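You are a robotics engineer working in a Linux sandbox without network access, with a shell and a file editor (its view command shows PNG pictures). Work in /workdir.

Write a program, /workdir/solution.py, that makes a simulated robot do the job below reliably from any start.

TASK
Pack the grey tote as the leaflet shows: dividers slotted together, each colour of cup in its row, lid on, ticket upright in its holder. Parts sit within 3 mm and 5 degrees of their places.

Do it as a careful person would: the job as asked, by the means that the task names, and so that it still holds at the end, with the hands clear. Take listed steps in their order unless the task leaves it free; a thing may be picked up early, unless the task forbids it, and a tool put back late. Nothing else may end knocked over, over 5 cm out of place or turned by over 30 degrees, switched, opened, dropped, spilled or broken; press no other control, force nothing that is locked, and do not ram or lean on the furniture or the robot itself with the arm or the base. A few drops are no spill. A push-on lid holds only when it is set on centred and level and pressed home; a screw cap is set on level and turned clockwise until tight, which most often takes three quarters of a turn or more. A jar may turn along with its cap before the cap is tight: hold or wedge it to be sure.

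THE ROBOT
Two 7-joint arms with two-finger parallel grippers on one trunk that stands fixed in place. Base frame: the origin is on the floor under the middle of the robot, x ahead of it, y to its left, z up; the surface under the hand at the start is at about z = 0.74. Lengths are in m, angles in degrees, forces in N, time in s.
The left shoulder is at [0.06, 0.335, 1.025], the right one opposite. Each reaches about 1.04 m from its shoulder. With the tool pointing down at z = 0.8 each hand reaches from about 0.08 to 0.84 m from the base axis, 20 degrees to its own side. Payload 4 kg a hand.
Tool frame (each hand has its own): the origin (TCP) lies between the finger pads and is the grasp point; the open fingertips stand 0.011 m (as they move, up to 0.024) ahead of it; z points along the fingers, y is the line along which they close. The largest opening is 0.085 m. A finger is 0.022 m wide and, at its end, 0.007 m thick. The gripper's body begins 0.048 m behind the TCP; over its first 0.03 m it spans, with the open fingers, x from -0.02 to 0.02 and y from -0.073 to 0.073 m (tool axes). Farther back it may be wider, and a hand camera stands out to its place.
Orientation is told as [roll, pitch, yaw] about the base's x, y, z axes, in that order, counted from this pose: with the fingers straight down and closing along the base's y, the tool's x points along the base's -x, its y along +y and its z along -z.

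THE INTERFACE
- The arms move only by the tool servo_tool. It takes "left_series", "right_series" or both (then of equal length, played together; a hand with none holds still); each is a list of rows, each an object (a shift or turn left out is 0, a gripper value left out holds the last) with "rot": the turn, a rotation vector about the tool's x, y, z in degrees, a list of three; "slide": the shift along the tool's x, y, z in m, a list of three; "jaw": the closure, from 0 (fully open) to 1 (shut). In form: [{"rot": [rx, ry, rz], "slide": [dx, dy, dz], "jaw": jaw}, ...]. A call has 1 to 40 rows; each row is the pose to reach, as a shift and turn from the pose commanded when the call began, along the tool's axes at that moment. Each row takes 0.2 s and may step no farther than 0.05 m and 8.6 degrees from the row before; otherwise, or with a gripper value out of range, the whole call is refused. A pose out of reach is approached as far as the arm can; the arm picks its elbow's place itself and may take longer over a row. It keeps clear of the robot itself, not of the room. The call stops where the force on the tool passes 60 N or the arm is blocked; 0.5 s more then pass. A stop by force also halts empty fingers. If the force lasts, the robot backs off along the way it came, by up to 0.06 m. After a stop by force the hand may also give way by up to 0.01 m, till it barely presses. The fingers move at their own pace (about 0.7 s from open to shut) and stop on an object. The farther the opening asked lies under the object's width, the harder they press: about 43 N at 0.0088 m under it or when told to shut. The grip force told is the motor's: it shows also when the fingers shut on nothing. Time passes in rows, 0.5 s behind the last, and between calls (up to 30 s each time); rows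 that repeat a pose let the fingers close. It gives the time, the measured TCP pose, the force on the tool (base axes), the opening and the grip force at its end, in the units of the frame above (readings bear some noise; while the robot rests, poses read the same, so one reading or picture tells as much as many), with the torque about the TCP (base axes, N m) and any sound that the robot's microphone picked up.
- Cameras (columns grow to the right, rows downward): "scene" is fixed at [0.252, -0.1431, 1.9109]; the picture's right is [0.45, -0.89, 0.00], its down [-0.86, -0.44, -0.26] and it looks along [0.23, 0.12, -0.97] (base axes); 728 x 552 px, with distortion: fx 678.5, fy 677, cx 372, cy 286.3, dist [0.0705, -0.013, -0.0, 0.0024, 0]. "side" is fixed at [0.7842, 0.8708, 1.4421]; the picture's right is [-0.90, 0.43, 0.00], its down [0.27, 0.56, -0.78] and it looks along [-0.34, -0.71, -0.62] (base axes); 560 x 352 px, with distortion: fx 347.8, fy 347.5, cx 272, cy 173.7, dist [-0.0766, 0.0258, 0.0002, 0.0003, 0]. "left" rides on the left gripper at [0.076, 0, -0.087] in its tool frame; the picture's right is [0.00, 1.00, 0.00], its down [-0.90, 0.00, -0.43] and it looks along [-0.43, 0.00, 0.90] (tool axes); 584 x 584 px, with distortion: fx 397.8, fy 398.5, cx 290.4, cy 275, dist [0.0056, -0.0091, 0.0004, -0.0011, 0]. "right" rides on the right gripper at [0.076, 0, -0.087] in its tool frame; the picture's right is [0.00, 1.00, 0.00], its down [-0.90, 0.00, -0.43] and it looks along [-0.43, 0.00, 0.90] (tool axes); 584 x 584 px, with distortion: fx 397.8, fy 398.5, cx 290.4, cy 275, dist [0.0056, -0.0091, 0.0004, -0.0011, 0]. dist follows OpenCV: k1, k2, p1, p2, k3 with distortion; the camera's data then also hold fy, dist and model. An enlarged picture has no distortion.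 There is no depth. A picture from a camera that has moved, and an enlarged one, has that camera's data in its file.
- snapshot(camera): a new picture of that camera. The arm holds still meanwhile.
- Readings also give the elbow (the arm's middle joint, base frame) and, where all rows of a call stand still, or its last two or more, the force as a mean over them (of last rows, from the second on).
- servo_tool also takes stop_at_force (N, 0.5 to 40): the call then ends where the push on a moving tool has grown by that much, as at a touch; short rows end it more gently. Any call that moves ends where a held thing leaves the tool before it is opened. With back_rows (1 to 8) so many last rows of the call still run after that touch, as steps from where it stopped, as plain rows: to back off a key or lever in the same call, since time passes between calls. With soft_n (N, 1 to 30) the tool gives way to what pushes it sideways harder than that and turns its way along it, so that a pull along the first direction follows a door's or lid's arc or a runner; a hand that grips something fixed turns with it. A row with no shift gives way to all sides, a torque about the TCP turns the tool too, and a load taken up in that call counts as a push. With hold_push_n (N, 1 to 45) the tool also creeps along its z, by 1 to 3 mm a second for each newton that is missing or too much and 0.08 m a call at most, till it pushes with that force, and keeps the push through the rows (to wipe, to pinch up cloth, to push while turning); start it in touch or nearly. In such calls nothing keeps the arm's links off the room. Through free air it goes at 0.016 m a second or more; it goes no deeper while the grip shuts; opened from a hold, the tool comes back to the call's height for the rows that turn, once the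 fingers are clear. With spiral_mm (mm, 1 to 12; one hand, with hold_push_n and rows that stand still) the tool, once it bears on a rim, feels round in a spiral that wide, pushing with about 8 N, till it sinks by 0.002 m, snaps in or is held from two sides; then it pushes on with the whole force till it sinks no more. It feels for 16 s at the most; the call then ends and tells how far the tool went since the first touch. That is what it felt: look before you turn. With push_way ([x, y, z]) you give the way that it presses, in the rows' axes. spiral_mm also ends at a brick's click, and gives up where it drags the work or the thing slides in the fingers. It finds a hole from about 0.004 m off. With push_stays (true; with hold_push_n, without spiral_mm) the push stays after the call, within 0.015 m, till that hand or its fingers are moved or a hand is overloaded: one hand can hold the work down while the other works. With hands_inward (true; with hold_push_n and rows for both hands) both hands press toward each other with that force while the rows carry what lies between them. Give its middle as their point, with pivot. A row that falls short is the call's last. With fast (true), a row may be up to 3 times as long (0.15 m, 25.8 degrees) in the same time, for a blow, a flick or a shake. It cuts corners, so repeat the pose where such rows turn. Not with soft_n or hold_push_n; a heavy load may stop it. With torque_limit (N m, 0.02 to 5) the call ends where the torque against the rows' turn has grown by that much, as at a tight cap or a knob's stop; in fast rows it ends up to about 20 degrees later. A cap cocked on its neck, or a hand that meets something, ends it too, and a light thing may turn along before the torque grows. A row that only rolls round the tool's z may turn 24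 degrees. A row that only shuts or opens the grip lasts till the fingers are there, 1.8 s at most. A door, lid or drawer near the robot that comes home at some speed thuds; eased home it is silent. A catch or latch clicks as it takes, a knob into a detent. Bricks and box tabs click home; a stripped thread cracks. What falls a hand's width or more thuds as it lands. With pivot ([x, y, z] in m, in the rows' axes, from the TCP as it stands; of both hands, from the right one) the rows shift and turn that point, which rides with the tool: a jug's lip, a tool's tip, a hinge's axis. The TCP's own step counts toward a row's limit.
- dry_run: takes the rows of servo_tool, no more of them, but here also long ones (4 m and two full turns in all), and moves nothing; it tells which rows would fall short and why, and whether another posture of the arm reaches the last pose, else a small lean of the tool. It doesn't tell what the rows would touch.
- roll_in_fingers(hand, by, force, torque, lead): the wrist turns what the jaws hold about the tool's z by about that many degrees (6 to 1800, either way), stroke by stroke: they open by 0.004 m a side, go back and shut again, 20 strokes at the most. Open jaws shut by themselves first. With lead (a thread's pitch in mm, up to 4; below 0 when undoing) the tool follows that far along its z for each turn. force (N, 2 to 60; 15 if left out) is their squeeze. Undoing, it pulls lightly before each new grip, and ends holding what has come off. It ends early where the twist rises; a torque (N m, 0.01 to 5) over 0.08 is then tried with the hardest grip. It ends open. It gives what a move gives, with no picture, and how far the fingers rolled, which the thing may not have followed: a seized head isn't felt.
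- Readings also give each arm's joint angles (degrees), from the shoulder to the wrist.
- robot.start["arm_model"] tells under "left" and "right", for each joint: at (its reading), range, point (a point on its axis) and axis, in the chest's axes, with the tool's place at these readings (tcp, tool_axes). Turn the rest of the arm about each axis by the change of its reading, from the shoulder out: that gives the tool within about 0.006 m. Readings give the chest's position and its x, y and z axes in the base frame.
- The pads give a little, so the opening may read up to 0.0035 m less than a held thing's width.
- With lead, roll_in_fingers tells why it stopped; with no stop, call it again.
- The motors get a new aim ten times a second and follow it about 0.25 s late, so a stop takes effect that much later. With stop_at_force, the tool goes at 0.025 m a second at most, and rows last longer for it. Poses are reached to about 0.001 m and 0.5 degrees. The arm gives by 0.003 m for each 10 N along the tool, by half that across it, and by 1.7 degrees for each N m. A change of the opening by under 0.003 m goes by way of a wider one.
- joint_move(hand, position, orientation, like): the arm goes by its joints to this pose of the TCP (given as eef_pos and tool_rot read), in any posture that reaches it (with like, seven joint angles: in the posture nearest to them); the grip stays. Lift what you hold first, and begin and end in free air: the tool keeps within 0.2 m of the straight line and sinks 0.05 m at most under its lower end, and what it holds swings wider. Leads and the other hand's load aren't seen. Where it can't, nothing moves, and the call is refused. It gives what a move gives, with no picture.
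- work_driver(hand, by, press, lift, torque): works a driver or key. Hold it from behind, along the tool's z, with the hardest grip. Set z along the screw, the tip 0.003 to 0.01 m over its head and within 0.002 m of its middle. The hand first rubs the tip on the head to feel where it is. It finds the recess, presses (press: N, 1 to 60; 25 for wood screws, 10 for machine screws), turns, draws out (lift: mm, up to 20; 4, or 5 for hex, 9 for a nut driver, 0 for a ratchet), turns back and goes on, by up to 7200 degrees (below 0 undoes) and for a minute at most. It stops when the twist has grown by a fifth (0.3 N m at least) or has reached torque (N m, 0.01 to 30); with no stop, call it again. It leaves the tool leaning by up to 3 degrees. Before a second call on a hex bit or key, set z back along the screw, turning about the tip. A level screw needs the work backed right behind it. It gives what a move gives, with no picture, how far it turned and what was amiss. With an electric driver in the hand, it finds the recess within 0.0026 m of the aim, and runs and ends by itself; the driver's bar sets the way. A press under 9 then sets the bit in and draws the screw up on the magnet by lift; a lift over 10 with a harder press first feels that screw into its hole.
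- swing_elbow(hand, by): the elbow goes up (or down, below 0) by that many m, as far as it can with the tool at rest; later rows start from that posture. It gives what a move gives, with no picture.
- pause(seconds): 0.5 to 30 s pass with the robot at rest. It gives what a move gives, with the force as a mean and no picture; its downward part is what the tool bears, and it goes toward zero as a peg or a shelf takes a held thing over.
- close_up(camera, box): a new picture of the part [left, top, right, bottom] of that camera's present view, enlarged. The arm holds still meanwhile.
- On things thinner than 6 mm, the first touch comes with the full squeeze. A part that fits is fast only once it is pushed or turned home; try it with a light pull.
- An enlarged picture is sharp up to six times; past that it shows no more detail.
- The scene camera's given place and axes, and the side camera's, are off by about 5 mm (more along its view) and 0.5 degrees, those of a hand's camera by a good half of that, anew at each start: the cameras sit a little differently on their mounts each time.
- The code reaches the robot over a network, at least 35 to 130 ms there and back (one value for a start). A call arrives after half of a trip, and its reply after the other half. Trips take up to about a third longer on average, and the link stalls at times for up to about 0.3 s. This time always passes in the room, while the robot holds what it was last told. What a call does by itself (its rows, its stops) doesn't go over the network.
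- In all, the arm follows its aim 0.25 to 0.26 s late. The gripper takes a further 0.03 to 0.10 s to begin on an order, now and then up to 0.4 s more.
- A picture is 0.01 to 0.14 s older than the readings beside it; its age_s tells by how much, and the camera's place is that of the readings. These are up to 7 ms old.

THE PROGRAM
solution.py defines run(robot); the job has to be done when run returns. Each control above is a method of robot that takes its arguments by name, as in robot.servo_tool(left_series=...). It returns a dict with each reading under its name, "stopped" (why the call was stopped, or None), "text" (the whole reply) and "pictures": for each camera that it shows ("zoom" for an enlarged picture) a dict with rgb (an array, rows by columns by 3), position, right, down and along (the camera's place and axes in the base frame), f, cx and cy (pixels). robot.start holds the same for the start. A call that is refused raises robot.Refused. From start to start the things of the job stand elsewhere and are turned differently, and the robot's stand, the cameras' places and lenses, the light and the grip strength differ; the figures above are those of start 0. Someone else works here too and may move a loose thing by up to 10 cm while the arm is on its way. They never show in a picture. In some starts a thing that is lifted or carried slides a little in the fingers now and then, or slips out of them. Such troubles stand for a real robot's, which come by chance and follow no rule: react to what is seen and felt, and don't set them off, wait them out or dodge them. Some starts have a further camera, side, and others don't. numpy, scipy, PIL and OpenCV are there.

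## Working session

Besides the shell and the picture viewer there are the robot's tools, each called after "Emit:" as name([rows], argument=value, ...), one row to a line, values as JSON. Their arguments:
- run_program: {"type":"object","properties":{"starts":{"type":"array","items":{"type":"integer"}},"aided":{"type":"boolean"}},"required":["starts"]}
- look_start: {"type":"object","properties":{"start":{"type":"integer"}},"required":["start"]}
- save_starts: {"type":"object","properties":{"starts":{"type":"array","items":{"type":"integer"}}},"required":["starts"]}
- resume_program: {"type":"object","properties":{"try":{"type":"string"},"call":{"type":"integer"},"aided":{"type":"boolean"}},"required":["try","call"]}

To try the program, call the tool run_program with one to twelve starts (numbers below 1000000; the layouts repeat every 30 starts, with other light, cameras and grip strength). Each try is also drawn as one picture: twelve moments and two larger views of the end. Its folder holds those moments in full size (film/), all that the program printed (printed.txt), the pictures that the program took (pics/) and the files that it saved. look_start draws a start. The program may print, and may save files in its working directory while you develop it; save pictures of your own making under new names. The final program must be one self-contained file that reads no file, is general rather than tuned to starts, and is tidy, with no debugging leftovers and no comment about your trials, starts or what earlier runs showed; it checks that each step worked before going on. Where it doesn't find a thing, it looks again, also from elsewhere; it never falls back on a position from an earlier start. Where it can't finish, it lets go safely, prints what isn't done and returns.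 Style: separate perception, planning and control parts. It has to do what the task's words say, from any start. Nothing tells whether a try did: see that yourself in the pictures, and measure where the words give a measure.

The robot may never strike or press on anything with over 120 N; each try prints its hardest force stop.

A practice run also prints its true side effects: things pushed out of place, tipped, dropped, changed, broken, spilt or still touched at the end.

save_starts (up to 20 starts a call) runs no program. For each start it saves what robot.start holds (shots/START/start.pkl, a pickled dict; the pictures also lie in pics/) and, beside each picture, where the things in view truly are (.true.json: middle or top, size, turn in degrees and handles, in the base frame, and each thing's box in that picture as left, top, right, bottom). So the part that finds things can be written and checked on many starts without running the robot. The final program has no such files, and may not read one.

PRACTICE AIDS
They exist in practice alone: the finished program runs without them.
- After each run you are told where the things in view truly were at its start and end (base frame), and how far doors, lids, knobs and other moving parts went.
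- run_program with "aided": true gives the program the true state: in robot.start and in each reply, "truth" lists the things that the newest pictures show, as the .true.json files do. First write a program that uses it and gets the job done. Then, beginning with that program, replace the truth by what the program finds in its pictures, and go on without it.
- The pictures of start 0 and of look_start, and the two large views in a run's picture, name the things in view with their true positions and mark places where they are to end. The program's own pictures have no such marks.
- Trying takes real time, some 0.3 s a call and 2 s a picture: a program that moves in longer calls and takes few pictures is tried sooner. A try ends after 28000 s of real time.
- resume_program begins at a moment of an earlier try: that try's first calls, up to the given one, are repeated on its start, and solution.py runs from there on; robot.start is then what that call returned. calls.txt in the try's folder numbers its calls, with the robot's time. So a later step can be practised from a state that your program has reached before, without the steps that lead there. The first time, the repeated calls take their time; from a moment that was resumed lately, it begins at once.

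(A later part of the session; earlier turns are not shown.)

```bash
cd /workdir; sed -n 1,290p src/j_job.py
```

```text
# ================================================================== the job

# How far from its place a part may be seen to sit: at first, and when it has been put in anew.
NEAR, NEAR_ENOUGH = 2 * MM, 2.5 * MM
# How far a hand has to stand off a part's middle for its camera to see the part's end.
PEEKS = {"long divider": 0.029}

# ------------------------------------------------------------- looking about


def towards(side, pose, axis):
    """That one of the two directions along an axis of the pose which is nearer to the arm's shoulder."""
    way = unit(pose.R @ axis * (1, 1, 0))
    return way if way @ (SHOULDERS[side] - pose.p) > 0 else -way


def broadside(pose):
    """The twists at which the pose's x axis lies across the picture."""
    return [pose.yaw + np.pi / 2, pose.yaw - np.pi / 2]


class Scout:
    """Keeps the scene up to date by looking."""

    SWEEP = {"left": ((0.78, 0.4), (0.5, 0.52), (0.45, 0.33), (0.58, 0.1)),
             "right": ((0.5, -0.42), (0.82, -0.44), (0.82, -0.12), (0.5, -0.1))}
    SLANTS = ((-0.1, 0, 0), (-0.3, 0.3, 0), (-0.25, -0.3, 0))

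    def __init__(self, mover):
        self.mover, self.scene = mover, mover.scene
        self.sweeps, self.leads = itertools.count(), []

    def sweep(self):
        """Pictures of the whole table, each time from somewhat elsewhere."""
        slant, views = self.SLANTS[next(self.sweeps) % len(self.SLANTS)], []
        for side, spots in self.SWEEP.items():
            arm = self.mover.arm(side)
            views += [self.mover.look_at(arm, (*spot, TABLE), 0.48, slant, opening=0.085) for spot in spots]
        return views

    def orbit(self, side):
        """Pictures of the tote from all round, with the hand turned all ways."""
        arm, tote = self.mover.arm(side), self.scene.tote
        ahead, aside = heading(tote.p - SHOULDERS[side]), tote.R[:, 1]
        return [self.mover.look_at(arm, tote(Z * TOTE[2]), distance, aside * slant, [ahead + roll * DEG])
                for roll, distance, slant in ((270, 0.26, 0), (225, 0.33, 0.6), (180, 0.24, 0), (180, 0.42, 0),
                                              (135, 0.33, -0.6), (90, 0.26, 0))]

    def get_bearings(self):
        """Finds the tote, learns from it how the cameras sit, and then finds the parts."""
        scene, views = self.scene, self.sweep()
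        lid = find_lid(views)
        scene.tote, scene.loose = find_tote(views, Ground(cell=3 * MM), lid), [lid] if lid else []
        scene.leaflet = scene.leaflet or find_leaflet([view.without(*scene.large_things()) for view in views])
        if scene.tote is None or scene.leaflet is None:
            raise Setback("the tote or the leaflet is not in sight")
        close = self.orbit("right") + self.orbit("left")
        mounts = [arm.mount for arm in self.mover.arms.values()]
        fit = fit_edges(views + close, tote_edges, scene.tote, slack(6, 6, 0.3, 0.05, 0.05, 2), 16, mounts)
        for mount in mounts:
            mount.known = fit.good(0.75)
            mount.error = mount.error if mount.known else Pose()
        if not fit.good(0.75):
            raise Setback("the pictures of the tote disagree")
        scene.tote = Pose.flat(*fit.pose.p[:2], TABLE, fit.pose.yaw)
        self.find_holder(views + close)
        self.take_stock(views)

    def find_holder(self, views):
        """Turns the tote's frame so that the ticket holder is on its -y wall."""
        turns = [self.scene.tote, self.scene.tote @ HALF_TURN]
        if not any((holder_darkness(views, tote) or 1) < 0.65 for tote in turns):
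            for tote in turns:
                side = "left" if tote.R[1, 1] < 0 else "right"
                views.append(self.mover.look_at(self.mover.arm(side), tote(TICKET_PLACE.p), 0.25, -0.5 * tote.R[:, 1]))
        self.scene.tote = min(turns, key=lambda tote: holder_darkness(views, tote) or 0.85)

    def take_stock(self, views):
        """Lists anew the parts that are not packed yet; plates are easily overlooked, so the known ones are kept."""
        scene, ground = self.scene, Ground()
        scene.loose = [part for part in scene.loose if part.kind in PLATES] + list(filter(None, [find_lid(views)]))
        for plate in filter(None, find_standing_dividers(views, ground) + [find_standing_ticket(views, ground)]):
            known = [part for part in scene.loose + scene.packed if part.kind == plate.kind]
            if len(known) < COUNTS[plate.kind] and not self.within_tote(plate) \
                    and not any(coincide(plate, other) for other in known):
                scene.add(plate)
                self.leads.append(plate.pose)
        cups = find_cups(views, ground, scene.large_things())
        scene.loose += [cup for cup in cups if not self.within_tote(cup)]
        scene.border = min([scene.border] + [cup.middle[1] - 0.02 for cup in cups])
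        scene.cloth = find_cloth(views)
        things = [part.middle[None] for part in scene.loose if part.upright] + [scene.leaflet(LEAFLET_WEDGE[:2])]
        scene.flats = find_flats(views, np.concatenate(things + [scene.tote(corners(*block(TOTE)))]))

    def within_tote(self, part):
        return (np.abs(self.scene.tote.local(part.middle)[:2]) < TOTE[:2] / 2 + 0.01).all()

    def look_again(self):
        views = self.sweep()
        self.follow_tote(self.mover.arm("right"), views[-1])
        self.take_stock(views)

    def views_across(self, arm, spot, yaw):
        """Views of a spot from above and from either side of this heading."""
        pose = Pose.flat(*spot, yaw)
        return [self.mover.look_at(arm, spot, 0.3, towards(arm.side, pose, Y) * slant, broadside(pose))
                for slant in (0, 0.55, -0.45)]

    def seek_plate(self, kind):
        """Looks closely for a fallen plate, where plates were lost and in the tote; tells whether it found one."""
        scene, searched = self.scene, []
        others = [part for part in scene.loose + scene.packed if part.kind in DIVIDERS]
        known = [part.solids[0] for part in others] + [scene.tote(wall[wall[:, 2] > 0]) for wall in TOTE_WALLS]
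        for lead in self.leads[:3] + [scene.tote] + self.leads[3:]:
            spot = np.append(lead.p[:2], TABLE + 0.02)
            if len(searched) < 5 and all(norm(spot - old) > 0.06 for old in searched):
                searched.append(spot)
                views = self.views_across(self.mover.arm("left" if spot[1] > 0 else "right"), spot, lead.yaw)
                plate = find_stray_plate(views, kind, spot, others, known)
                if plate:
                    scene.add(plate)
                    return True
        return False

    def search(self, part, origin=None):
        """Looks for a part that is not at its pose; it may have been lost on its way from the origin."""
        if part.kind in PLATES:
            way = np.linspace(part.middle, part.middle if origin is None else origin, 3)
            self.leads = [Pose.flat(*spot, part.pose.yaw) for spot in way] + self.leads
        if part.kind not in PLATES or not self.seek_plate(part.kind):
            self.look_again()

    def parts(self, name):
        """The loose parts of this name; looks for them if none is known."""
        if not self.scene.parts(name):
            self.look_again()
        if not self.scene.parts(name) and not (name in PLATES and self.seek_plate(name)):
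            raise Setback(f"no {name} is in sight")
        return self.scene.parts(name)

    def follow_tote(self, arm, view):
        """Measures the tote in this view, or else from higher up; tells whether the view sufficed."""
        scene = self.scene
        tote = track_tote([view], scene.tote, scene.covered)
        if tote is not None:
            scene.move_tote(tote)
            return True
        self.look_at_tote(arm)
        return False

    def look_at_tote(self, arm, distance=0.36, twists=None):
        scene = self.scene
        views = [self.mover.look_at(arm, scene.tote(Z * TOTE[2]), distance, twists=twists)]
        ground = Ground(scene.tote.p, (0.3, 0.3), 3 * MM)
        found = find_tote(views, ground, None, scene.tote.yaw + np.arange(-45, 46, 2.5) * DEG)
        tote = found and track_tote(views, found, scene.covered)
        if tote is None:
            raise Setback("the tote is not in sight")
        scene.move_tote(tote)

    def close_views(self, arm, part):
        """Views from which a loose part can be measured well."""
        if part.stray:
            return self.views_across(arm, part.middle, part.pose.yaw)
        if part.kind == "cup":
            return [] if part.upright else [self.mover.look_at(arm, part.middle, 0.22)]
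        across = towards(arm.side, part.pose, Y)
        slants = {"ticket": (0.5, -0.4), "lid": (0.5, -0.1)}.get(part.kind, (0,))
        return [self.mover.look_at(arm, part.middle, 0.22 if part.kind == "ticket" else 0.3, across * slant,
                                   broadside(part.pose)) for slant in slants]

    def measure(self, part, views):
        """Updates the part's pose from close views; gives the shift from its old pose."""
        pose = remeasure(part, views)
        if pose is None:
            self.scene.remove(part)
            self.search(part)
            raise Setback(f"the {part.name} is no longer where it was")
        shift, part.pose = pose @ part.pose.inverse(), pose
        return shift

    def inspect(self, part):
        """Measures a packed part against the tote; forgets it if it is not in its place."""
        arm = self.mover.arm_at(self.scene.tote.p)
        if part.kind in DIVIDERS:
            slant = 0.9 * towards(arm.side, part.pose, Y)
            views = [self.mover.look_at(arm, part.middle, 0.3, slant, broadside(part.pose))]
        elif part.kind != "cup":
            views = self.close_views(arm, part)
        elif norm((arm.tool.p - part.middle)[:2]) < 0.015:
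            views = [arm.look()]
        else:
            views = [self.mover.look_at(arm, part.middle, 0.22)]
        if part.kind != "lid":
            self.follow_tote(arm, views[-1])
        pose = find_packed(part, views, self.scene.tote @ part.place)
        if pose is None:
            self.scene.remove(part)
            self.search(part)
            raise Setback(f"the {part.name} is not in its place")
        if part.kind == "lid" and pose.p[2] - TABLE - LID_PLACE.p[2] < NEAR:
            self.scene.move_tote(Pose.flat(*pose.p[:2], TABLE, pose.yaw))
        part.pose = pose

    def survey_cups(self):
        """Measures all packed cups from high over the tote; gives those that it cannot make out."""
        scene, arm = self.scene, self.mover.arm_at(self.scene.tote.p)
        views = [self.mover.look_at(arm, scene.tote((x, 0, TOTE[2])), 0.27, twists=broadside(scene.tote))
                 for x in (-0.04, 0.04)]
        self.follow_tote(arm, views[-1])
        scene.move_tote(track_tote(views, scene.tote, False) or scene.tote)
        unseen = []
        for cup in [part for part in scene.packed if part.kind == "cup"]:
            pose = find_packed(cup, views, scene.tote @ cup.place)
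            cup.pose = pose or cup.pose
            unseen += [] if pose else [cup]
        return unseen


# ------------------------------------------------------------------- packing


class Packer:
    """Does the job's steps; each one checks its own outcome."""

    def __init__(self, robot):
        self.scene = Scene()
        self.mover = Mover(robot, self.scene)
        self.scout = Scout(self.mover)
        self.errand, self.bound_for, self.failed = None, None, []

    def steps(self):
        yield "the first look round", self.begin
        yield "bringing the tote within reach", self.draw_tote_near
        for kind, place in DIVIDER_PLACES:
            yield f"a {kind}", functools.partial(self.pack, kind, place, self.slot_divider)
        for colour, place in CUP_PLACES:
            yield f"a {colour} cup", functools.partial(self.pack, f"{colour} cup", place, self.stand_cup)
        yield "the check of the cups", self.check_cups
        yield "the lid", functools.partial(self.pack, "lid", LID_PLACE, self.put_lid_on)
        yield "the ticket", functools.partial(self.pack, "ticket", TICKET_PLACE, self.slide_ticket_in)

    def begin(self):
        for arm in self.mover.arms.values():
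            self.mover.park(arm)
            arm.raise_elbow()
        self.scout.get_bearings()

    def draw_tote_near(self):
        """Slides the empty tote a little by one of its walls, if a place in it is hard to reach."""
        haul = None if self.failed else plan_haul(self.scene)
        if haul:
            self.errand, arm = haul, self.mover.arm(haul.side)
            self.scout.look_at_tote(arm)
            self.mover.hover(arm, self.scene.tote @ haul.grip.tool, haul.grip.free)
            self.grasp(arm, haul.grip, self.scene.tote, 0.02, "tote")
            arm.feel(arm.aim.shifted(haul.put.p - haul.taken.p), 15)
            self.free(arm)
            self.scout.look_at_tote(arm)

    def pack(self, name, place, put_in):
        """Sees to it that a part of this name sits in this place; one that sits badly is put in anew."""
        for within in (NEAR, NEAR, NEAR_ENOUGH):
            if self.sits(place, within):
                return
            self.fill(name, place, put_in)
        if not self.sits(place, NEAR_ENOUGH):
            raise Setback(f"the {name} does not come to sit in its place")

    def fill(self, name, place, put_in):
        transfer = self.choose(name, place)
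        arm = self.take(transfer, place)
        if transfer.grip.scoops:
            arm, transfer = self.hand_over(arm, place)
        put_in(arm, transfer.put)
        self.release(arm, place)

    def sits(self, place, within):
        part = self.scene.occupant(place)
        if part is None:
            return False
        self.scout.inspect(part)
        if part.kind in DIVIDERS and not self.scene.seated(part, within):
            self.tamp(part)
        return self.scene.seated(part, within)

    def check_cups(self):
        unseen = self.scout.survey_cups()
```

```bash
cd /workdir; sed -n 290,545p src/j_job.py; cat dev/x_debug.py dev/x_slips.py; cat dev/sum.sh dev/ctx.sh
```

```text
        unseen = self.scout.survey_cups()
        for colour, place in CUP_PLACES:
            cup = self.scene.occupant(place)
            if cup is None or cup in unseen or not self.scene.seated(cup, NEAR_ENOUGH):
                self.pack(f"{colour} cup", place, self.stand_cup)

    def choose(self, name, place):
        """Plans the transfer to a place, with put in the tote's frame; first shifts a part that is hard to get at."""
        for _ in range(5):
            scene, occupant = self.scene, self.scene.occupant(place)
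            parts = [occupant] if occupant else self.scout.parts(name)
            kind, goal = parts[0].kind, scene.tote @ place
            strays, standing = [part for part in parts if part.stray], [part for part in parts if part.upright]
            transfer = ((strays and plan_rescue(scene, strays[0], stances(kind, goal), self.failed))
                        or (standing and plan_transfer(scene, standing, GRIPS[kind], stances(kind, goal), self.failed)))
            if transfer and transfer.grip in RAKES:
                self.rake(transfer)
            elif transfer:
                return replace(transfer, put=transfer.put and scene.tote.inverse() @ transfer.put)
            elif transfer := kind == "cup" and plan_staging(scene, parts, goal, self.failed):
                self.set_down(self.take(transfer), transfer.put)
            else:
                break
        self.scout.look_again()
        raise Setback(f"no arm can bring a {name} to its place")

    # ---- taking and leaving

    def take(self, transfer, place=None):
        """Measures a part from close by, grips it and lifts it clear."""
        self.errand, self.bound_for = transfer, place
        arm, part, grip = self.mover.arm(transfer.side), transfer.part, transfer.grip
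        views = self.scout.close_views(arm, part)
        if views:
            transfer.taken = self.scout.measure(part, views) @ transfer.taken
        self.mover.hover(arm, transfer.taken @ grip.tool, grip.free, 0 if part.stray else PEEKS.get(part.kind, 0))
        transfer.taken = self.scout.measure(part, views + [arm.look()]) @ transfer.taken
        up = transfer.taken.R[:, 2] if part.stray else Z
        lowest = ((transfer.taken @ grip.tool)(bulk(grip.free)) @ up).min()
        self.grasp(arm, grip, transfer.taken, (np.concatenate(part.solids) @ up).max() + 6 * MM - lowest, part.name, up)
        self.scene.remove(part)
        arm.load = transfer.load
        self.mover.lift(arm)
        arm.check_hold()
        return arm

    def grasp(self, arm, grip, pose, clearance, name, up=Z):
        """Comes down on the thing at this pose and shuts the fingers on it; for a scoop they feel for the floor."""
        goal = pose @ grip.tool
        if arm.lower(goal, clearance, 6, up) > 3 * MM:
            raise Setback(f"the fingers met something on their way to the {name}")
        if grip.scoops:
            arm.feel(goal.shifted(-up * 6 * MM), 3, 2 * MM)
        else:
            arm.settle(goal)
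        arm.grip = grip
        arm.set_fingers(grip.hold)
        if not arm.holds():
            raise Setback(f"the fingers missed the {name}")

    def rake(self, transfer):
        """Drags a stray plate along under the shut fingertips, and finds it again."""
        self.errand, arm, plate = transfer, self.mover.arm(transfer.side), transfer.part
        goal, shift = transfer.taken @ transfer.grip.tool, transfer.put.p - transfer.taken.p
        self.mover.hover(arm, goal, 0.0)
        arm.lower(goal.shifted(-Z * 8 * MM), 0.03, 3)
        arm.drag(shift, 4)
        self.mover.lift(arm)
        self.scene.remove(plate)
        self.scout.search(replace(plate, pose=plate.pose.shifted(shift)))

    def hand_over(self, giver, place):
        """Passes a scooped plate to the other arm; gives that arm and its transfer to the place."""
        scene, load = self.scene, giver.load
        plan = plan_handover(scene.terrain(), giver.side, load, giver.opening, stances(load.kind, scene.tote @ place))
        if plan is None:
            raise Setback(f"the {load.name} cannot be handed over")
        offer, transfer = plan
        self.mover.travel(giver, [offer])
        giver.check_hold()
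        seen = held_plate(giver.look(), load.kind, giver.tool @ load.pose)
        taker, grip = self.mover.arms[transfer.side], transfer.grip
        stance = seen @ (offer @ load.pose).inverse() @ transfer.taken
        self.mover.travel(taker, [stance @ grip.tool @ Pose(-Z * 0.08)], WIDE)
        try:
            self.grasp(taker, grip, stance, 0.035, load.name, stance.R[:, 2])
        except Setback:
            self.step_back(taker, WIDE)
            raise
        taker.load, giver.load = replace(load, pose=grip.tool.inverse()), None
        self.errand = replace(transfer, part=replace(load, place=place), taken=transfer.put)
        self.step_back(giver, giver.grip.free)
        taker.check_hold()
        return taker, replace(transfer, put=scene.tote.inverse() @ transfer.put)

    def step_back(self, arm, opening):
        """Opens a hand that is close to the other one and takes it away."""
        arm.grip = None
        arm.set_fingers(opening)
        arm.move(arm.aim @ Pose(-Z * 0.1), stride=0.012)
        self.mover.park(arm)

    def release(self, arm, place=None):
        """Lets go of the load and lifts the hand."""
        self.scene.add(replace(arm.load, pose=arm.tool @ arm.load.pose, place=place, stray=arm.load.stray and not place))
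        arm.load = self.errand = None
        self.free(arm)

    def free(self, arm):
        grip, arm.grip = arm.grip, None
        if grip is not None:
            arm.set_fingers(grip.free)
        self.mover.lift(arm)

    def set_down(self, arm, pose, place=None):
        """Leaves the load at this pose; a plate has to find the gap between its pegs."""
        goal = (pose @ arm.grip.tool).shifted(-Z * 1.5 * MM)
        self.mover.hover(arm, goal)
        arm.check_hold()
        if arm.lower(goal, 0.028, 10 if arm.load.kind in DIVIDERS else 4) > 9 * MM and arm.load.kind in PLATES:
            arm.thread(goal, pose.R[:, 1], 4, 9 * MM)
        self.release(arm, place)

    def bring(self, arm, put):
        """Brings the load over its place in the tote, which is measured from there; gives the last view."""
        for _ in range(3):
            self.mover.hover(arm, self.scene.tote @ put @ arm.grip.tool, peek=PEEKS.get(arm.load.kind, 0))
            arm.check_hold()
            view = arm.look()
            if self.scout.follow_tote(arm, view.without(arm.tool(arm.load.solids[0]))):
                return view
        raise Setback("the tote does not stay in place")

    # ---- putting each kind of part in

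    def slot_divider(self, arm, put):
        self.bring(arm, put)
        goal = (self.scene.tote @ put @ arm.grip.tool).shifted(-Z * 2 * MM)
        if arm.lower(goal, TOTE[2] + 8 * MM, 15) > 14 * MM:
            raise Setback(f"the {arm.load.name} does not go in")
        arm.press(15)

    def tamp(self, divider):
        """Presses a divider home with the shut fingertips, and takes its height from them."""
        transfer = plan_transfer(self.scene, [divider], TAMPERS, stances(divider.kind, divider.pose), ())
        if transfer:
            arm, home = self.mover.arm(transfer.side), self.scene.tote @ divider.place
            goal = Pose.flat(*home.p, transfer.taken.yaw) @ transfer.grip.tool
            self.mover.hover(arm, goal, 0.0)
            arm.lower(goal.shifted(-Z * 2 * MM), 0.035, 8)
            divider.pose = home.shifted(Z * (arm.press(20, 12) - goal.p[2]))
            self.mover.lift(arm)

    def stand_cup(self, arm, put):
        view = self.bring(arm, put)
        expected = arm.tool @ arm.load.pose
        seen = held_cup(view, expected)
        foot = arm.tool.R.T @ (seen(Z * 0.01) - expected(Z * 0.01))
        goal = (self.scene.tote @ put @ arm.grip.tool @ Pose(-foot)).shifted(Z * MM)
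        if arm.lower(goal, TOTE[2] + 3 * MM, 4) > 8 * MM:
            raise Setback(f"the {arm.load.name} does not go in")
        arm.settle(Pose((*goal.p[:2], arm.tool.p[2]), goal.R))

    def put_lid_on(self, arm, put):
        """The lid blinds its hand's camera; if it has been on before, the other hand looks for the tote."""
        if self.errand.part.place:
            self.scout.look_at_tote(self.mover.arm(opposite(arm.side)))
            self.mover.arm(arm.side)
        goal = self.scene.tote @ put @ arm.grip.tool
        self.mover.hover(arm, goal)
        arm.check_hold()
        arm.lower(goal.shifted(-Z * 3 * MM), 0.02, 15)
        arm.press(25)

    def slide_ticket_in(self, arm, put):
        """Takes the ticket down past the lid's edge at a distance, and then along the tote's wall."""
        self.scout.look_at_tote(arm, 0.3, [lean_and_twist(arm.side, self.scene.tote @ put @ arm.grip.tool)[1]])
        tote, upright = self.scene.tote, Pose.flat(*put.p, put.yaw)
        goal = (tote @ upright @ arm.grip.tool).shifted(tote.R @ (0, -0.4 * MM, -MM))
        rim = HOLDER_HIGH[2] - put.p[2] + MM
        beside = goal.shifted(tote.R @ (0, -3 * MM, rim + MM))
        self.mover.hover(arm, beside)
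        arm.check_hold()
        if arm.lower(beside.shifted(Z * 0.012), 0.028, 3.5) < 0.008:
            arm.feel(beside, 3.5, 3 * MM)
            if arm.thread(goal, tote.R[:, 0], 5, rim - 8 * MM):
                arm.feel(tote @ put @ arm.grip.tool, 4, 3 * MM)
                return
        raise Setback("the ticket does not go in")

    # ---- after a setback

    def regroup(self, trouble):
        """Empties the hands: what they still hold, maybe askew by now, goes back to where it came from."""
        errand, self.errand = self.errand, None
        if errand and not isinstance(trouble, Lost):
            self.failed.append(errand)
        for arm in self.mover.arms.values():
            if arm.may_hold() and not isinstance(trouble, Lost):
                self.mover.lift(self.mover.arm(arm.side), spare=0.04)
                self.set_down(arm, errand.taken, errand.part.place)
            elif arm.load:
                self.write_off(arm, errand)
            self.free(arm)

    def write_off(self, arm, errand):
        """Notes where a lost part has most likely come down, or looks for it."""
        lost, arm.load, place = replace(arm.load, pose=arm.tool @ arm.load.pose), None, self.bound_for
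        self.free(arm)
        if place and norm((lost.pose.p - self.scene.tote(place.p))[:2]) < 0.02:
            self.scene.add(replace(lost, pose=self.scene.tote @ place, place=place, stray=False))
        elif lost.kind not in PLATES and norm((lost.pose.p - errand.taken.p)[:2]) < 0.03:
            self.scene.add(errand.part)
        else:
            self.scout.search(lost, errand.taken.p)

    def attempt(self, name, step):
        """Tries a step until it works or has failed too often; tells whether it worked."""
        self.failed = []
        for _ in range(8):
            try:
                step()
                return True
            except Setback as trouble:
                print(f"{name}: {trouble}")
                self.recover(trouble)
        return False

    def recover(self, trouble):
        try:
            self.regroup(trouble)
        except Setback as more:
            print(f"while recovering: {more}")
            for arm in self.mover.arms.values():
                if arm.may_hold():
                    arm.feel(Pose((*arm.tool.p[:2], TABLE), arm.tool.R), 3)
                arm.load = None
                self.free(arm)

    def withdraw(self):
        for arm in self.mover.arms.values():
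            try:
                self.mover.park(arm)
            except Setback as trouble:
                print(f"parking: {trouble}")


def run(robot):
    packer = Packer(robot)
    steps = list(packer.steps())
    while steps and packer.attempt(*steps[0]):
        steps.pop(0)
    packer.withdraw()
    print("Not done: " + ", ".join(name for name, _ in steps) if steps else "The tote is packed.")


# ---- development only
import pickle, time, traceback
_log = open('log.txt', 'w'); _data = []; _n = [0]; _t0 = time.time(); _job = [None]
np.set_printoptions(precision=1, suppress=True, linewidth=200)
def log(*a): print(f'[{_n[0]}]', *a, file=_log, flush=True)
def _fmt(p): return f'{p.p*1000} yaw {p.yaw/DEG:.1f} tilt {p.tilt/DEG:.1f}'
_K = np.array([1e3, 1e3, 1e3, 57.3, 57.3, 57.3])
_fp = find_packed
def find_packed(part, views, place):
    r = _fp(part, views, place); log('PACKED', part.name, r and place.step_to(r) * _K); return r
_hc = held_cup
def held_cup(view, expected):
    r = _hc(view, expected); log('HELD', None if r is expected else expected.step_to(r) * _K); return r
class _Robot:
    def __init__(s, r): s.r = r; s.start = r.start; s.Refused = r.Refused
    def __getattr__(s, name):
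        f = getattr(s.r, name)
        def call(**k):
            d = f(**k); _n[0] += 1
            if name != 'snapshot':
                side = k.get('hand') or ('left' if 'left_series' in k else 'right'); rows = k.get(side + '_series', [])
                w = np.array(d[side + '_eef_pos']) - WRIST * (Rotation.from_euler('xyz', d[side + '_tool_rot'], degrees=True).as_matrix() @ DOWN)[:, 2] - SHOULDERS[side]
                e = np.array(d[side + '_elbow']) - SHOULDERS[side]; u = unit(w); dev = angle_between(e - u * (e @ u), Z - u * u[2]) / DEG
                log('  ', name[:5], side[0], len(rows), {a: b for a, b in k.items() if a in ('stop_at_force', 'hold_push_n')} or '', np.array(d[side + '_eef_pos']) * 1000, f"w{d[side+'_width']*1000:.1f} el{dev:.0f} F", np.array(d[side + '_wrist_force']), 'J', [round(j) for j in d[side + '_joint angles']], f'L{norm(w)*1000:.0f}', 'STOP ' + d['stopped'][:75] if d['stopped'] else '', ' '.join('SOUND ' + l[:90] for l in d['text'].split('\n') if any(w in l.lower() for w in ('sound', 'click', 'thud', 'heard'))))
            return d
        return call
_look = Arm.look
def _look2(s):
    v = _look(s); stack = [f.name for f in traceback.extract_stack()[:-1] if f.name not in ('run', '_run', '<module>', 'wrapped', '_run_code', '_run_module_as_main', 'run_path', '_run_module_code', 'look_at', 'attempt', 'main', 'serve') and 'solution' in f.filename][-4:]
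    _data.append(dict(call=_n[0], side=s.side, p=s.tool.p, R=s.tool.R, opening=s.opening, mount=(s.mount.error.p, s.mount.error.R), known=s.mount.known, tag='/'.join(stack), sunk=s.grip.sunk if s.load else 0.0,
                      scene=_dump(_job[0].scene), load=s.load and (s.load.kind, s.load.pose.p, s.load.pose.R)))
    pickle.dump(_data, open('data.pkl', 'wb')); log('   look', len(_data) - 1, s.side[0], _data[-1]['tag']); return v
Arm.look = _look2
def _dump(sc):
    P = lambda p: p and (p.p, p.R)
    return dict(tote=P(sc.tote), leaflet=P(sc.leaflet), border=sc.border, loose=[(q.kind, P(q.pose), q.colour) for q in sc.loose], packed=[(q.kind, P(q.pose), q.colour, P(q.place)) for q in sc.packed])
def _wrap(cls, name, before=None, after=None):
    f = getattr(cls, name)
    def wrapped(*a, **k):
        if before: before(*a, **k)
        try: r = f(*a, **k)
        except Setback as e:
            if not hasattr(e, 'seen'): e.seen = 1; log('SETBACK', name, e)
            raise
        if after: after(r, *a, **k)
        return r
    setattr(cls, name, wrapped)
_wrap(Packer, '__init__', after=lambda r, s, robot: _job.__setitem__(0, s))
_wrap(Packer, 'take', lambda s, t, *a: log('TAKE', t.part.name, _fmt(t.part.pose), t.side, f'cost {t.cost:.2f} free {t.grip.free} pitch {np.arctan2(-t.grip.tool.R[0,2],-t.grip.tool.R[2,2])/DEG:.0f}'))
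_wrap(Scout, 'take_stock', after=lambda r, s, v: [log('STOCK', p.name, _fmt(p.pose)) for p in s.scene.loose] + [log('STOCK flats', len(s.scene.flats), 'cloth', len(s.scene.cloth), 'tote', _fmt(s.scene.tote))])
_wrap(Scout, 'measure', after=lambda r, s, p, v: log('MEASURE', p.name, _fmt(p.pose), 'shift', (p.pose.p - r.inverse()(p.pose.p)) * 1000))
_wrap(Scout, 'seek_plate', after=lambda r, s, k: log('SEEK', k, r and _fmt(s.scene.loose[-1].pose)))
_wrap(Packer, 'rake', lambda s, t: log('RAKE', t.side, _fmt(t.taken), (t.put.p - t.taken.p) * 1000))
_wrap(Packer, 'hand_over', lambda *a: log('HANDOVER'))
_hp = held_plate
def held_plate(view, kind, expected):
    r = _hp(view, kind, expected); log('HELDPLATE', None if r is expected else expected.step_to(r) * _K); return r
_wrap(Scene, 'move_tote', lambda s, p: log('TOTE', _fmt(p)))
_wrap(Arm, 'lower', after=lambda r, *a: log(f'LOWER left {r*1000:.1f}'))
_wrap(Arm, 'thread', after=lambda r, s, g, *a: log(f'THREAD {r} left {(s.tool.p[2]-g.p[2])*1000:.1f}'))
_wrap(Arm, 'set_fingers', after=lambda r, s, o, **k: s.grip and o == s.grip.hold and log(f'GRIP {s.opening*1000:.1f}'))
_wrap(Packer, 'attempt', lambda s, name, step: log('STEP', name, f't={time.time()-_t0:.0f} cpu={time.process_time():.0f}'))
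_wrap(Packer, 'regroup', lambda s, t: log('REGROUP', t))
_wrap(Packer, 'tamp', after=lambda r, s, d: log('TAMP', _fmt(d.pose)))
_wrap(Arm, 'press', after=lambda r, *a: log(f'PRESS {r*1000:.1f}'))
_run = run
def run(robot):
    try: _run(_Robot(robot))
    except Exception: traceback.print_exc(file=_log); _log.flush(); raise
    log('END', f't={time.time()-_t0:.0f} cpu={time.process_time():.0f}')

# ---- development only: plates only, each dropped once
_steps, _take, _dropped = Packer.steps, Packer.take, set()
Packer.steps = lambda s: [(n, f) for n, f in _steps(s) if 'cup' not in n and 'lid' not in n]
def _take2(s, t, place=None):
    arm = _take(s, t, place)
    if id(place) not in _dropped:
        _dropped.add(id(place)); rng = np.random.default_rng([int(arm.robot.start['left_eef_pos'][0] * 1e4), len(_dropped)])
        mode = rng.choice(['straight', 'aside', 'tilted', 'way'], p=[.15, .25, .35, .25]); log('INJECT', mode)
        tool = arm.aim
        if mode != 'straight': tool = tool.shifted(np.append(rng.normal(0, 0.015, 2), 0))
        if mode == 'way': tool = tool.shifted((s.scene.tote.p - tool.p) * (1, 1, 0) * rng.uniform(0.2, 0.6))
        if mode in ('tilted', 'way'): tool = tool @ Pose(R=turn(X * rng.choice([-1, 1]) * rng.uniform(8, 25) * DEG + Z * rng.normal(0, 4) * DEG))
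        try: s.mover.hover(arm, tool)
        except Setback: pass
        arm.set_fingers(0.03); raise Lost('injected')
    return arm
Packer.take = _take2
#!/bin/bash
# usage: dev/sum.sh run   -> short digest of each try
for d in /workdir/runs/$1_start*; do f=$d/log.txt
echo "== $(basename $d) $(tail -1 $f | cut -c1-60) takes $(grep -c TAKE $f) sweeps $(( $(grep -c 'look.*sweep' $f) / 8 )) | $(tail -1 $d/printed.txt | cut -c1-70)"
grep "REGROUP\|SOUND\|THREAD\|Traceback\|Error" $f | sed 's/\].*SOUND/] SOUND/' | cut -c1-110 | head -${N:-8}
done
#!/bin/bash
# usage: dev/ctx.sh run start pattern before after [nth]
f=/workdir/runs/$1_start$2/log.txt; n=$(grep -n -- "$3" $f | sed -n "${6:-1}p" | cut -d: -f1)
sed -n "$((n-$4)),$((n+$5))p" $f | sed 's/stopped in row/row/; s/ (left hand)//; s/ (right hand)//; s/the force on the tool changed.*asked/force/; s/; the commanded pose.*\( SOUND\)/\1/; s/; the commanded.*//; s/stop_at_force/saf/; s/ J \[[^]]*\] L[0-9]*//; s/    servo/ s/' | cut -c1-${W:-130}
```

```bash
cd /workdir; for s in 140 147 122 123 126 125; do echo "=== $s"; grep -E "STEP|INJECT|SEEK|RAKE|HANDOVER|REGROUP|TAKE|SOUND|END" runs/023_start$s/log.txt | sed 's/\].*SOUND/] SOUND/' | cut -c1-125 | awk '{k=$0; sub(/^\[[0-9]*\] /,"",k); if (k!=p) print; p=k}' | head -60; done
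```

```text
=== 140
[0] STEP the first look round t=0 cpu=1
[56] STEP bringing the tote within reach t=228 cpu=49
[56] STEP a long divider t=229 cpu=49
[56] TAKE long divider [509.7 412.4 748. ] yaw 89.4 tilt 0.0 left cost 1.61 free 0.012 pitch -0
[67] INJECT way
[69] REGROUP injected
[77] SEEK long divider [482.7 313.2 757.7] yaw 86.6 tilt 87.0
[77] TAKE long divider [482.7 313.2 757.7] yaw 86.6 tilt 87.0 left cost 2.05 free 0.047 pitch 10
[90] HANDOVER
[118] STEP a long divider t=438 cpu=82
[118] TAKE long divider [536.2 412.3 748. ] yaw 89.5 tilt 0.1 left cost 0.64 free 0.012 pitch -0
[137] INJECT way
[139] REGROUP injected
[146] SEEK long divider [524.5 277.5 749.3] yaw 74.7 tilt 86.5
[146] TAKE long divider [524.5 277.5 749.3] yaw 74.7 tilt 86.5 left cost 0.96 free 0.047 pitch -0
[159] HANDOVER
[184] STEP a short divider t=606 cpu=112
[184] TAKE short divider [483.2 413.  748. ] yaw 89.5 tilt 0.1 left cost 1.31 free 0.012 pitch -0
[198] INJECT straight
[200] REGROUP injected
[207] SEEK short divider [482.  404.8 826.8] yaw -91.7 tilt 174.4
[207] RAKE left [482.  406.5 826.8] yaw -91.7 tilt 0.0 [20.  -0.6  0. ]
[218] SEEK short divider [484.3 405.5 827.7] yaw -91.6 tilt 173.2
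[218] RAKE left [483.1 407.3 827.8] yaw -91.6 tilt 0.0 [20.  -0.6  0. ]
[231] SEEK short divider [484.6 403.9 827.1] yaw -91.6 tilt 172.8
[231] RAKE left [483.3 405.7 827.2] yaw -91.6 tilt 0.0 [20.  -0.6  0. ]
[242] SEEK short divider [484.6 404.2 827.5] yaw -91.6 tilt 172.6
[242] RAKE left [483.2 406.  827.6] yaw -91.6 tilt 0.0 [20.  -0.6  0. ]
[255] SEEK short divider [484.6 405.2 827.3] yaw -91.6 tilt 172.5
[255] RAKE left [483.1 407.  827.4] yaw -91.6 tilt 0.0 [20.  -0.6  0. ]
[272] SEEK short divider [484.6 407.9 826.9] yaw -91.6 tilt 172.9
[290] REGROUP no arm can bring a short divider to its place
[290] RAKE left [483.3 409.7 827. ] yaw -91.6 tilt 0.0 [20.  -0.6  0. ]
[303] SEEK short divider [484.4 406.6 827.2] yaw -91.6 tilt 173.0
[303] RAKE left [483.2 408.4 827.3] yaw -91.6 tilt 0.0 [20.  -0.6  0. ]
[316] SEEK short divider [484.4 405.6 826.7] yaw -91.6 tilt 172.8
[316] RAKE left [483.  407.4 826.8] yaw -91.6 tilt 0.0 [20.  -0.6  0. ]
[329] SEEK short divider [484.  403.1 826.3] yaw -91.6 tilt 172.9
[329] RAKE left [482.8 405.  826.4] yaw -91.6 tilt 0.0 [20.  -0.6  0. ]
[342] SEEK short divider [484.5 405.3 827.1] yaw -91.6 tilt 172.7
[342] RAKE left [483.1 407.2 827.2] yaw -91.6 tilt 0.0 [20.  -0.6  0. ]
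[354] SEEK short divider [484.5 405.1 827.7] yaw -91.6 tilt 172.8
[373] REGROUP no arm can bring a short divider to its place
[373] RAKE left [483.2 406.9 827.8] yaw -91.6 tilt 0.0 [20.  -0.6  0. ]
[386] SEEK short divider [484.3 408.9 827.7] yaw -91.6 tilt 173.1
[386] RAKE left [483.1 410.7 827.8] yaw -91.6 tilt 0.0 [20.  -0.6  0. ]
[403] SEEK short divider [484.6 405.8 826.9] yaw -91.6 tilt 172.7
[403] RAKE left [483.1 407.6 827. ] yaw -91.6 tilt 0.0 [20.  -0.6  0. ]
[416] SEEK short divider [481.4 402.7 790.6] yaw 88.4 tilt 7.3
[416] TAKE short divider [481.4 402.7 790.6] yaw 88.4 tilt 7.3 left cost 2.32 free 0.012 pitch -0
[428] SEEK short divider [482.  406.6 788.9] yaw 88.3 tilt 2.2
[428] REGROUP the short divider is no longer where it was
[428] TAKE short divider [482.  406.6 788.9] yaw 88.3 tilt 2.2 left cost 3.47 free 0.012 pitch -0
[456] SEEK short divider [502.8 405.6 819.2] yaw -91.5 tilt 142.9
[456] REGROUP the short divider is no longer where it was
[456] RAKE left [492.  407.3 817.6] yaw -91.5 tilt 0.0 [ -0.5 -20.    0. ]
[468] SEEK short divider [482.7 402.2 827.3] yaw -91.6 tilt 173.9
[468] RAKE left [482.3 404.  827.3] yaw -91.6 tilt 0.0 [20.  -0.6  0. ]
[480] SEEK short divider [484.6 405.2 827.4] yaw -91.6 tilt 172.8
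[480] RAKE left [483.2 407.  827.5] yaw -91.6 tilt 0.0 [20.  -0.6  0. ]
=== 147
[0] STEP the first look round t=0 cpu=1
[55] STEP bringing the tote within reach t=218 cpu=48
[55] STEP a long divider t=219 cpu=49
[55] TAKE long divider [506.9 352.9 748.1] yaw 88.7 tilt 0.0 left cost 1.07 free 0.012 pitch -0
[71] INJECT aside
[73] REGROUP injected
[80] SEEK long divider [514.7 348.1 749.6] yaw 88.7 tilt 64.8
[80] RAKE left [530.9 347.7 762.6] yaw -91.3 tilt 0.0 [-23.9 -22.8   0. ]
[91] SEEK long divider [514.5 347.3 749. ] yaw 88.7 tilt 65.1
[91] RAKE left [530.8 347.  761.8] yaw -91.3 tilt 0.0 [-23.9 -22.8   0. ]
[102] SEEK long divider [514.5 347.3 749.3] yaw 88.7 tilt 65.1
[102] RAKE left [530.8 347.  762.2] yaw -91.3 tilt 0.0 [-23.8 -22.8   0. ]
[114] SEEK long divider [514.5 346.6 749.1] yaw 88.7 tilt 65.2
[114] RAKE left [530.9 346.3 761.9] yaw -91.3 tilt 0.0 [-23.8 -22.8   0. ]
[126] SEEK long divider [514.6 346.1 749.1] yaw 88.8 tilt 65.0
[126] RAKE left [530.9 345.8 762. ] yaw -91.2 tilt 0.0 [-23.8 -22.8   0. ]
[137] SEEK long divider [514.6 345.7 748.9] yaw 88.8 tilt 65.0
[155] REGROUP no arm can bring a long divider to its place
[155] RAKE left [530.9 345.4 761.8] yaw -91.2 tilt 0.0 [-23.8 -22.8   0. ]
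[167] SEEK long divider [514.7 345.5 749. ] yaw 88.7 tilt 65.1
[167] RAKE left [531.  345.1 761.8] yaw -91.3 tilt 0.0 [-23.8 -22.8   0. ]
[185] SEEK long divider [514.6 345.  749.2] yaw 88.8 tilt 65.5
[185] RAKE left [531.  344.6 761.9] yaw -91.2 tilt 0.0 [-23.8 -22.8   0. ]
[197] SEEK long divider [514.5 344.7 749. ] yaw 88.8 tilt 65.2
[197] RAKE left [530.9 344.4 761.8] yaw -91.2 tilt 0.0 [-23.8 -22.8   0. ]
[208] SEEK long divider [514.4 344.4 748.7] yaw 88.8 tilt 65.4
[208] RAKE left [530.8 344.1 761.5] yaw -91.2 tilt 0.0 [-23.8 -22.8   0. ]
[219] SEEK long divider [514.5 344.3 748.6] yaw 88.8 tilt 65.4
[238] REGROUP no arm can bring a long divider to its place
[238] RAKE left [530.9 344.  761.3] yaw 88.8 tilt 0.0 [-23.8 -22.8   0. ]
[253] SEEK long divider [514.8 343.9 749.4] yaw 88.8 tilt 65.4
[253] RAKE left [531.1 343.6 762.1] yaw 88.8 tilt 0.0 [-23.8 -22.8   0. ]
[264] SEEK long divider [514.6 344.  748.7] yaw 88.8 tilt 65.4
[264] RAKE left [530.9 343.7 761.4] yaw 88.8 tilt 0.0 [-23.8 -22.8   0. ]
[275] SEEK long divider [514.5 343.6 748.7] yaw 88.8 tilt 65.5
[275] RAKE left [530.8 343.2 761.4] yaw 88.8 tilt 0.0 [-23.8 -22.8   0. ]
[287] SEEK long divider [514.5 343.4 748.9] yaw 88.8 tilt 65.6
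[287] RAKE left [530.9 343.1 761.6] yaw 88.8 tilt 0.0 [-23.8 -22.8   0. ]
[300] SEEK long divider [514.3 343.3 748.9] yaw 88.8 tilt 65.5
[317] REGROUP no arm can bring a long divider to its place
[317] RAKE left [530.7 343.  761.5] yaw -91.2 tilt 0.0 [-23.8 -22.8   0. ]
[329] SEEK long divider [514.4 343.  749. ] yaw 88.8 tilt 65.6
[329] RAKE left [530.8 342.6 761.6] yaw -91.2 tilt 0.0 [-23.8 -22.8   0. ]
[341] SEEK long divider [514.6 342.3 748.9] yaw 88.8 tilt 65.8
[341] RAKE left [531.  342.  761.4] yaw -91.2 tilt 0.0 [-23.8 -22.8   0. ]
[356] SEEK long divider [514.4 342.1 749.1] yaw 88.8 tilt 65.6
[356] RAKE left [530.8 341.8 761.7] yaw -91.2 tilt 0.0 [-23.8 -22.9   0. ]
[370] SEEK long divider [514.  340.8 748.8] yaw 88.7 tilt 65.8
[370] RAKE left [530.4 340.5 761.3] yaw -91.3 tilt 0.0 [-23.9 -22.8   0. ]
[383] SEEK long divider [514.1 340.7 748.7] yaw 88.8 tilt 65.9
[401] REGROUP no arm can bring a long divider to its place
[401] RAKE left [530.6 340.3 761.2] yaw -91.2 tilt 0.0 [-23.8 -22.8   0. ]
[413] SEEK long divider [514.1 339.9 748.7] yaw 88.8 tilt 65.8
[413] RAKE left [530.6 339.5 761.2] yaw -91.2 tilt 0.0 [-23.8 -22.9   0. ]
[425] SEEK long divider [514.  339.6 749. ] yaw 88.8 tilt 65.9
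[425] RAKE left [530.4 339.3 761.5] yaw -91.2 tilt 0.0 [-23.8 -22.9   0. ]
[437] SEEK long divider [514.2 339.  749.1] yaw 88.8 tilt 65.9
[437] RAKE left [530.6 338.7 761.5] yaw -91.2 tilt 0.0 [-23.8 -22.8   0. ]
[448] SEEK long divider [513.9 338.6 748.7] yaw 88.7 tilt 65.9
[448] RAKE left [530.4 338.3 761.2] yaw -91.3 tilt 0.0 [-23.8 -22.8   0. ]
=== 122
[0] STEP the first look round t=0 cpu=1
[53] STEP bringing the tote within reach t=210 cpu=47
[53] STEP a long divider t=210 cpu=47
[53] TAKE long divider [519.9 369.8 746.9] yaw -89.5 tilt 0.1 left cost 1.57 free 0.012 pitch -0
[65] INJECT tilted
[67] REGROUP injected
[75] SEEK long divider [534.7 372.3 751.5] yaw 90.1 tilt 65.7
[75] RAKE left [518.3 372.3 764.1] yaw -89.9 tilt 0.0 [-0.1 33.   0. ]
[90] SEEK long divider [532.5 393.3 764.6] yaw -89.8 tilt 115.5
[108] REGROUP no arm can bring a long divider to its place
[226] END t=1113 cpu=337
=== 123
[0] STEP the first look round t=0 cpu=1
[55] STEP bringing the tote within reach t=222 cpu=51
[55] STEP a long divider t=222 cpu=51
[55] TAKE long divider [628.6 311.  747.1] yaw 86.4 tilt 0.0 left cost 1.14 free 0.012 pitch -0
[70] INJECT aside
[72] REGROUP injected
[80] SEEK long divider [615.  314.  747.3] yaw 86.3 tilt 0.8
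[98] REGROUP no arm can bring a long divider to its place
[215] END t=1039 cpu=300
=== 126
[0] STEP the first look round t=0 cpu=1
[60] STEP bringing the tote within reach t=233 cpu=43
[60] STEP a long divider t=233 cpu=44
[60] TAKE long divider [595.1 265.3 747.5] yaw 88.8 tilt 0.0 left cost 1.47 free 0.012 pitch 10
[81] INJECT aside
[83] REGROUP injected
[90] SEEK long divider [595.6 243.8 748.9] yaw 88.8 tilt 0.6
[90] TAKE long divider [595.6 243.8 748.9] yaw 88.8 tilt 0.6 left cost 1.43 free 0.012 pitch 10
[116] STEP a long divider t=411 cpu=76
[116] TAKE long divider [568.6 265.9 747.7] yaw 88.8 tilt 0.0 right cost 2.65 free 0.012 pitch 20
[131] INJECT straight
[133] REGROUP injected
[143] SEEK long divider [569.4 263.6 748.3] yaw 88.8 tilt 0.4
[143] TAKE long divider [569.4 263.6 748.3] yaw 88.8 tilt 0.4 right cost 2.07 free 0.012 pitch 20
[162] REGROUP the long divider slipped in the fingers
[172] SEEK long divider [569.2 263.1 757.5] yaw 89.4 tilt 5.8
[172] TAKE long divider [569.2 263.1 757.5] yaw 89.4 tilt 5.8 right cost 1.90 free 0.012 pitch 20
[204] STEP a short divider t=673 cpu=129
[204] TAKE short divider [542.2 266.6 747.7] yaw 88.8 tilt 0.0 left cost 2.21 free 0.012 pitch 10
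[218] INJECT straight
[220] REGROUP injected
[227] SEEK short divider [545.1 270.8 762. ] yaw 89.0 tilt 57.6
[227] TAKE short divider [545.1 270.8 762. ] yaw 89.0 tilt 57.6 left cost 2.30 free 0.043 pitch -0
[240] REGROUP the fingers missed the short divider
[242] TAKE short divider [544.7 270.9 763. ] yaw 89.4 tilt 56.8 right cost 4.43 free 0.043 pitch 10
[258] SEEK short divider [543.  270.2 747.8] yaw 93.9 tilt 1.6
[258] REGROUP the short divider is no longer where it was
[258] TAKE short divider [543.  270.2 747.8] yaw 93.9 tilt 1.6 left cost 3.46 free 0.012 pitch 10
[286] STEP a short divider t=960 cpu=184
[286] TAKE short divider [490.  305.1 747.8] yaw 88.8 tilt 0.0 right cost 2.60 free 0.012 pitch 20
[300] INJECT way
[302] REGROUP injected
[311] SEEK short divider [687.4 216.5 757.4] yaw -80.6 tilt 90.4
[311] TAKE short divider [687.4 216.5 757.4] yaw -80.6 tilt 90.4 left cost 1.39 free 0.047 pitch -0
[328] HANDOVER
[356] STEP a short divider t=1155 cpu=212
[356] TAKE short divider [516.4 304.5 747.9] yaw 88.8 tilt 0.0 left cost 1.48 free 0.012 pitch 10
[368] INJECT aside
[370] REGROUP injected
[387] SEEK short divider [778.1 -33.8 760.4] yaw 79.1 tilt 1.8
[406] REGROUP no arm can bring a short divider to its place
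[522] END t=1734 cpu=379
=== 125
[0] STEP the first look round t=0 cpu=1
[53] STEP bringing the tote within reach t=197 cpu=46
[53] STEP a long divider t=198 cpu=46
[53] TAKE long divider [610.3 352.6 745.9] yaw -90.1 tilt 0.1 left cost 1.57 free 0.012 pitch -0
[65] INJECT aside
[67] REGROUP injected
[75] SEEK long divider [637.1 353.3 750.1] yaw -90.3 tilt 92.9
[75] RAKE left [619.1 353.4 750.5] yaw -90.3 tilt 0.0 [ 14.1 -14.2   0. ]
[86] SEEK long divider [640.4 338.6 750.6] yaw -86.7 tilt 94.4
[86] TAKE long divider [640.4 338.6 750.6] yaw -86.7 tilt 94.4 left cost 3.64 free 0.047 pitch -0
[96] REGROUP the fingers met something on their way to the long divider
[97] TAKE long divider [640.2 338.  747.1] yaw -86.7 tilt 86.2 left cost 6.07 free 0.047 pitch -20
[110] HANDOVER
[144] STEP a long divider t=518 cpu=108
[144] TAKE long divider [583.8 352.7 746.1] yaw 89.9 tilt 0.1 left cost 1.07 free 0.012 pitch -0
[154] INJECT straight
[156] REGROUP injected
[163] SEEK long divider [589.1 349.1 756.4] yaw 92.4 tilt 5.1
[163] TAKE long divider [589.1 349.1 756.4] yaw 92.4 tilt 5.1 left cost 0.71 free 0.012 pitch -0
[198] STEP a short divider t=658 cpu=134
[198] TAKE short divider [557.2 352.8 746.3] yaw -90.1 tilt 0.0 left cost 1.25 free 0.012 pitch -0
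[209] INJECT way
[211] REGROUP injected
[218] SEEK short divider [529.3 206.8 773.8] yaw 82.3 tilt 82.6
[218] TAKE short divider [529.3 206.8 773.8] yaw 82.3 tilt 82.6 left cost 2.38 free 0.047 pitch -0
[232] HANDOVER
[262] STEP a short divider t=833 cpu=160
[262] TAKE short divider [530.7 390.2 746.5] yaw -90.1 tilt 0.0 left cost 1.25 free 0.012 pitch -0
[274] INJECT tilted
[276] REGROUP injected
[283] SEEK short divider [654.7 383.  760. ] yaw -112.3 tilt 111.1
[283] TAKE short divider [654.7 383.  760. ] yaw -112.3 tilt 111.1 left cost 1.39 free 0.047 pitch -0
[298] HANDOVER
[323] STEP a short divider t=1017 cpu=188
[323] TAKE short divider [504.2 390.4 746.5] yaw -90.2 tilt 0.1 left cost 0.71 free 0.012 pitch -0
[338] INJECT way
[340] REGROUP injected
[347] SEEK short divider [515.9 244.4 749.8] yaw -89.3 tilt 96.1
[347] TAKE short divider [515.9 244.4 749.8] yaw -89.3 tilt 96.1 left cost 2.07 free 0.047 pitch -0
[358] REGROUP the fingers met something on their way to the short divider
[359] TAKE short divider [514.8 244.6 747.6] yaw -89.3 tilt 85.9 right cost 3.96 free 0.047 pitch 10
[378] HANDOVER
[408] STEP the ticket t=1229 cpu=219
[408] TAKE ticket [504.  242.6 747.3] yaw 87.2 tilt 0.1 left cost 0.61 free 0.014 pitch -0
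[419] INJECT way
[421] SOUND heard: thud
[421] REGROUP injected
[434] SEEK ticket [522.1 183.9 753. ] yaw -117.1 tilt 89.5
[434] TAKE ticket [522.1 183.9 753. ] yaw -117.1 tilt 89.5 right cost 0.84 free 0.067 pitch -0
[453] SEEK ticket [522.4 183.6 755.5] yaw -117.3 tilt 89.0
[453] REGROUP the ticket is no longer where it was
[453] TAKE ticket [522.4 183.6 755.5] yaw -117.3 tilt 89.0 left cost 3.09 free 0.067 pitch -10
[463] REGROUP the fingers met something on their way to the ticket
[464] TAKE ticket [522.  183.6 753. ] yaw -117.7 tilt 86.9 right cost 4.84 free 0.067 pitch 10
[481] REGROUP the fingers met something on their way to the ticket
[482] TAKE ticket [522.6 182.7 750.9] yaw -118.9 tilt 84.6 left cost 7.13 free 0.067 pitch -0
[497] REGROUP the fingers met something on their way to the ticket
[498] TAKE ticket [522.4 183.  752. ] yaw -118.3 tilt 85.4 right cost 8.97 free 0.067 pitch -0
[516] REGROUP the fingers met something on their way to the ticket
[517] TAKE ticket [522.7 182.  751.1] yaw -118.8 tilt 84.9 right cost 11.48 free 0.067 pitch -10
```

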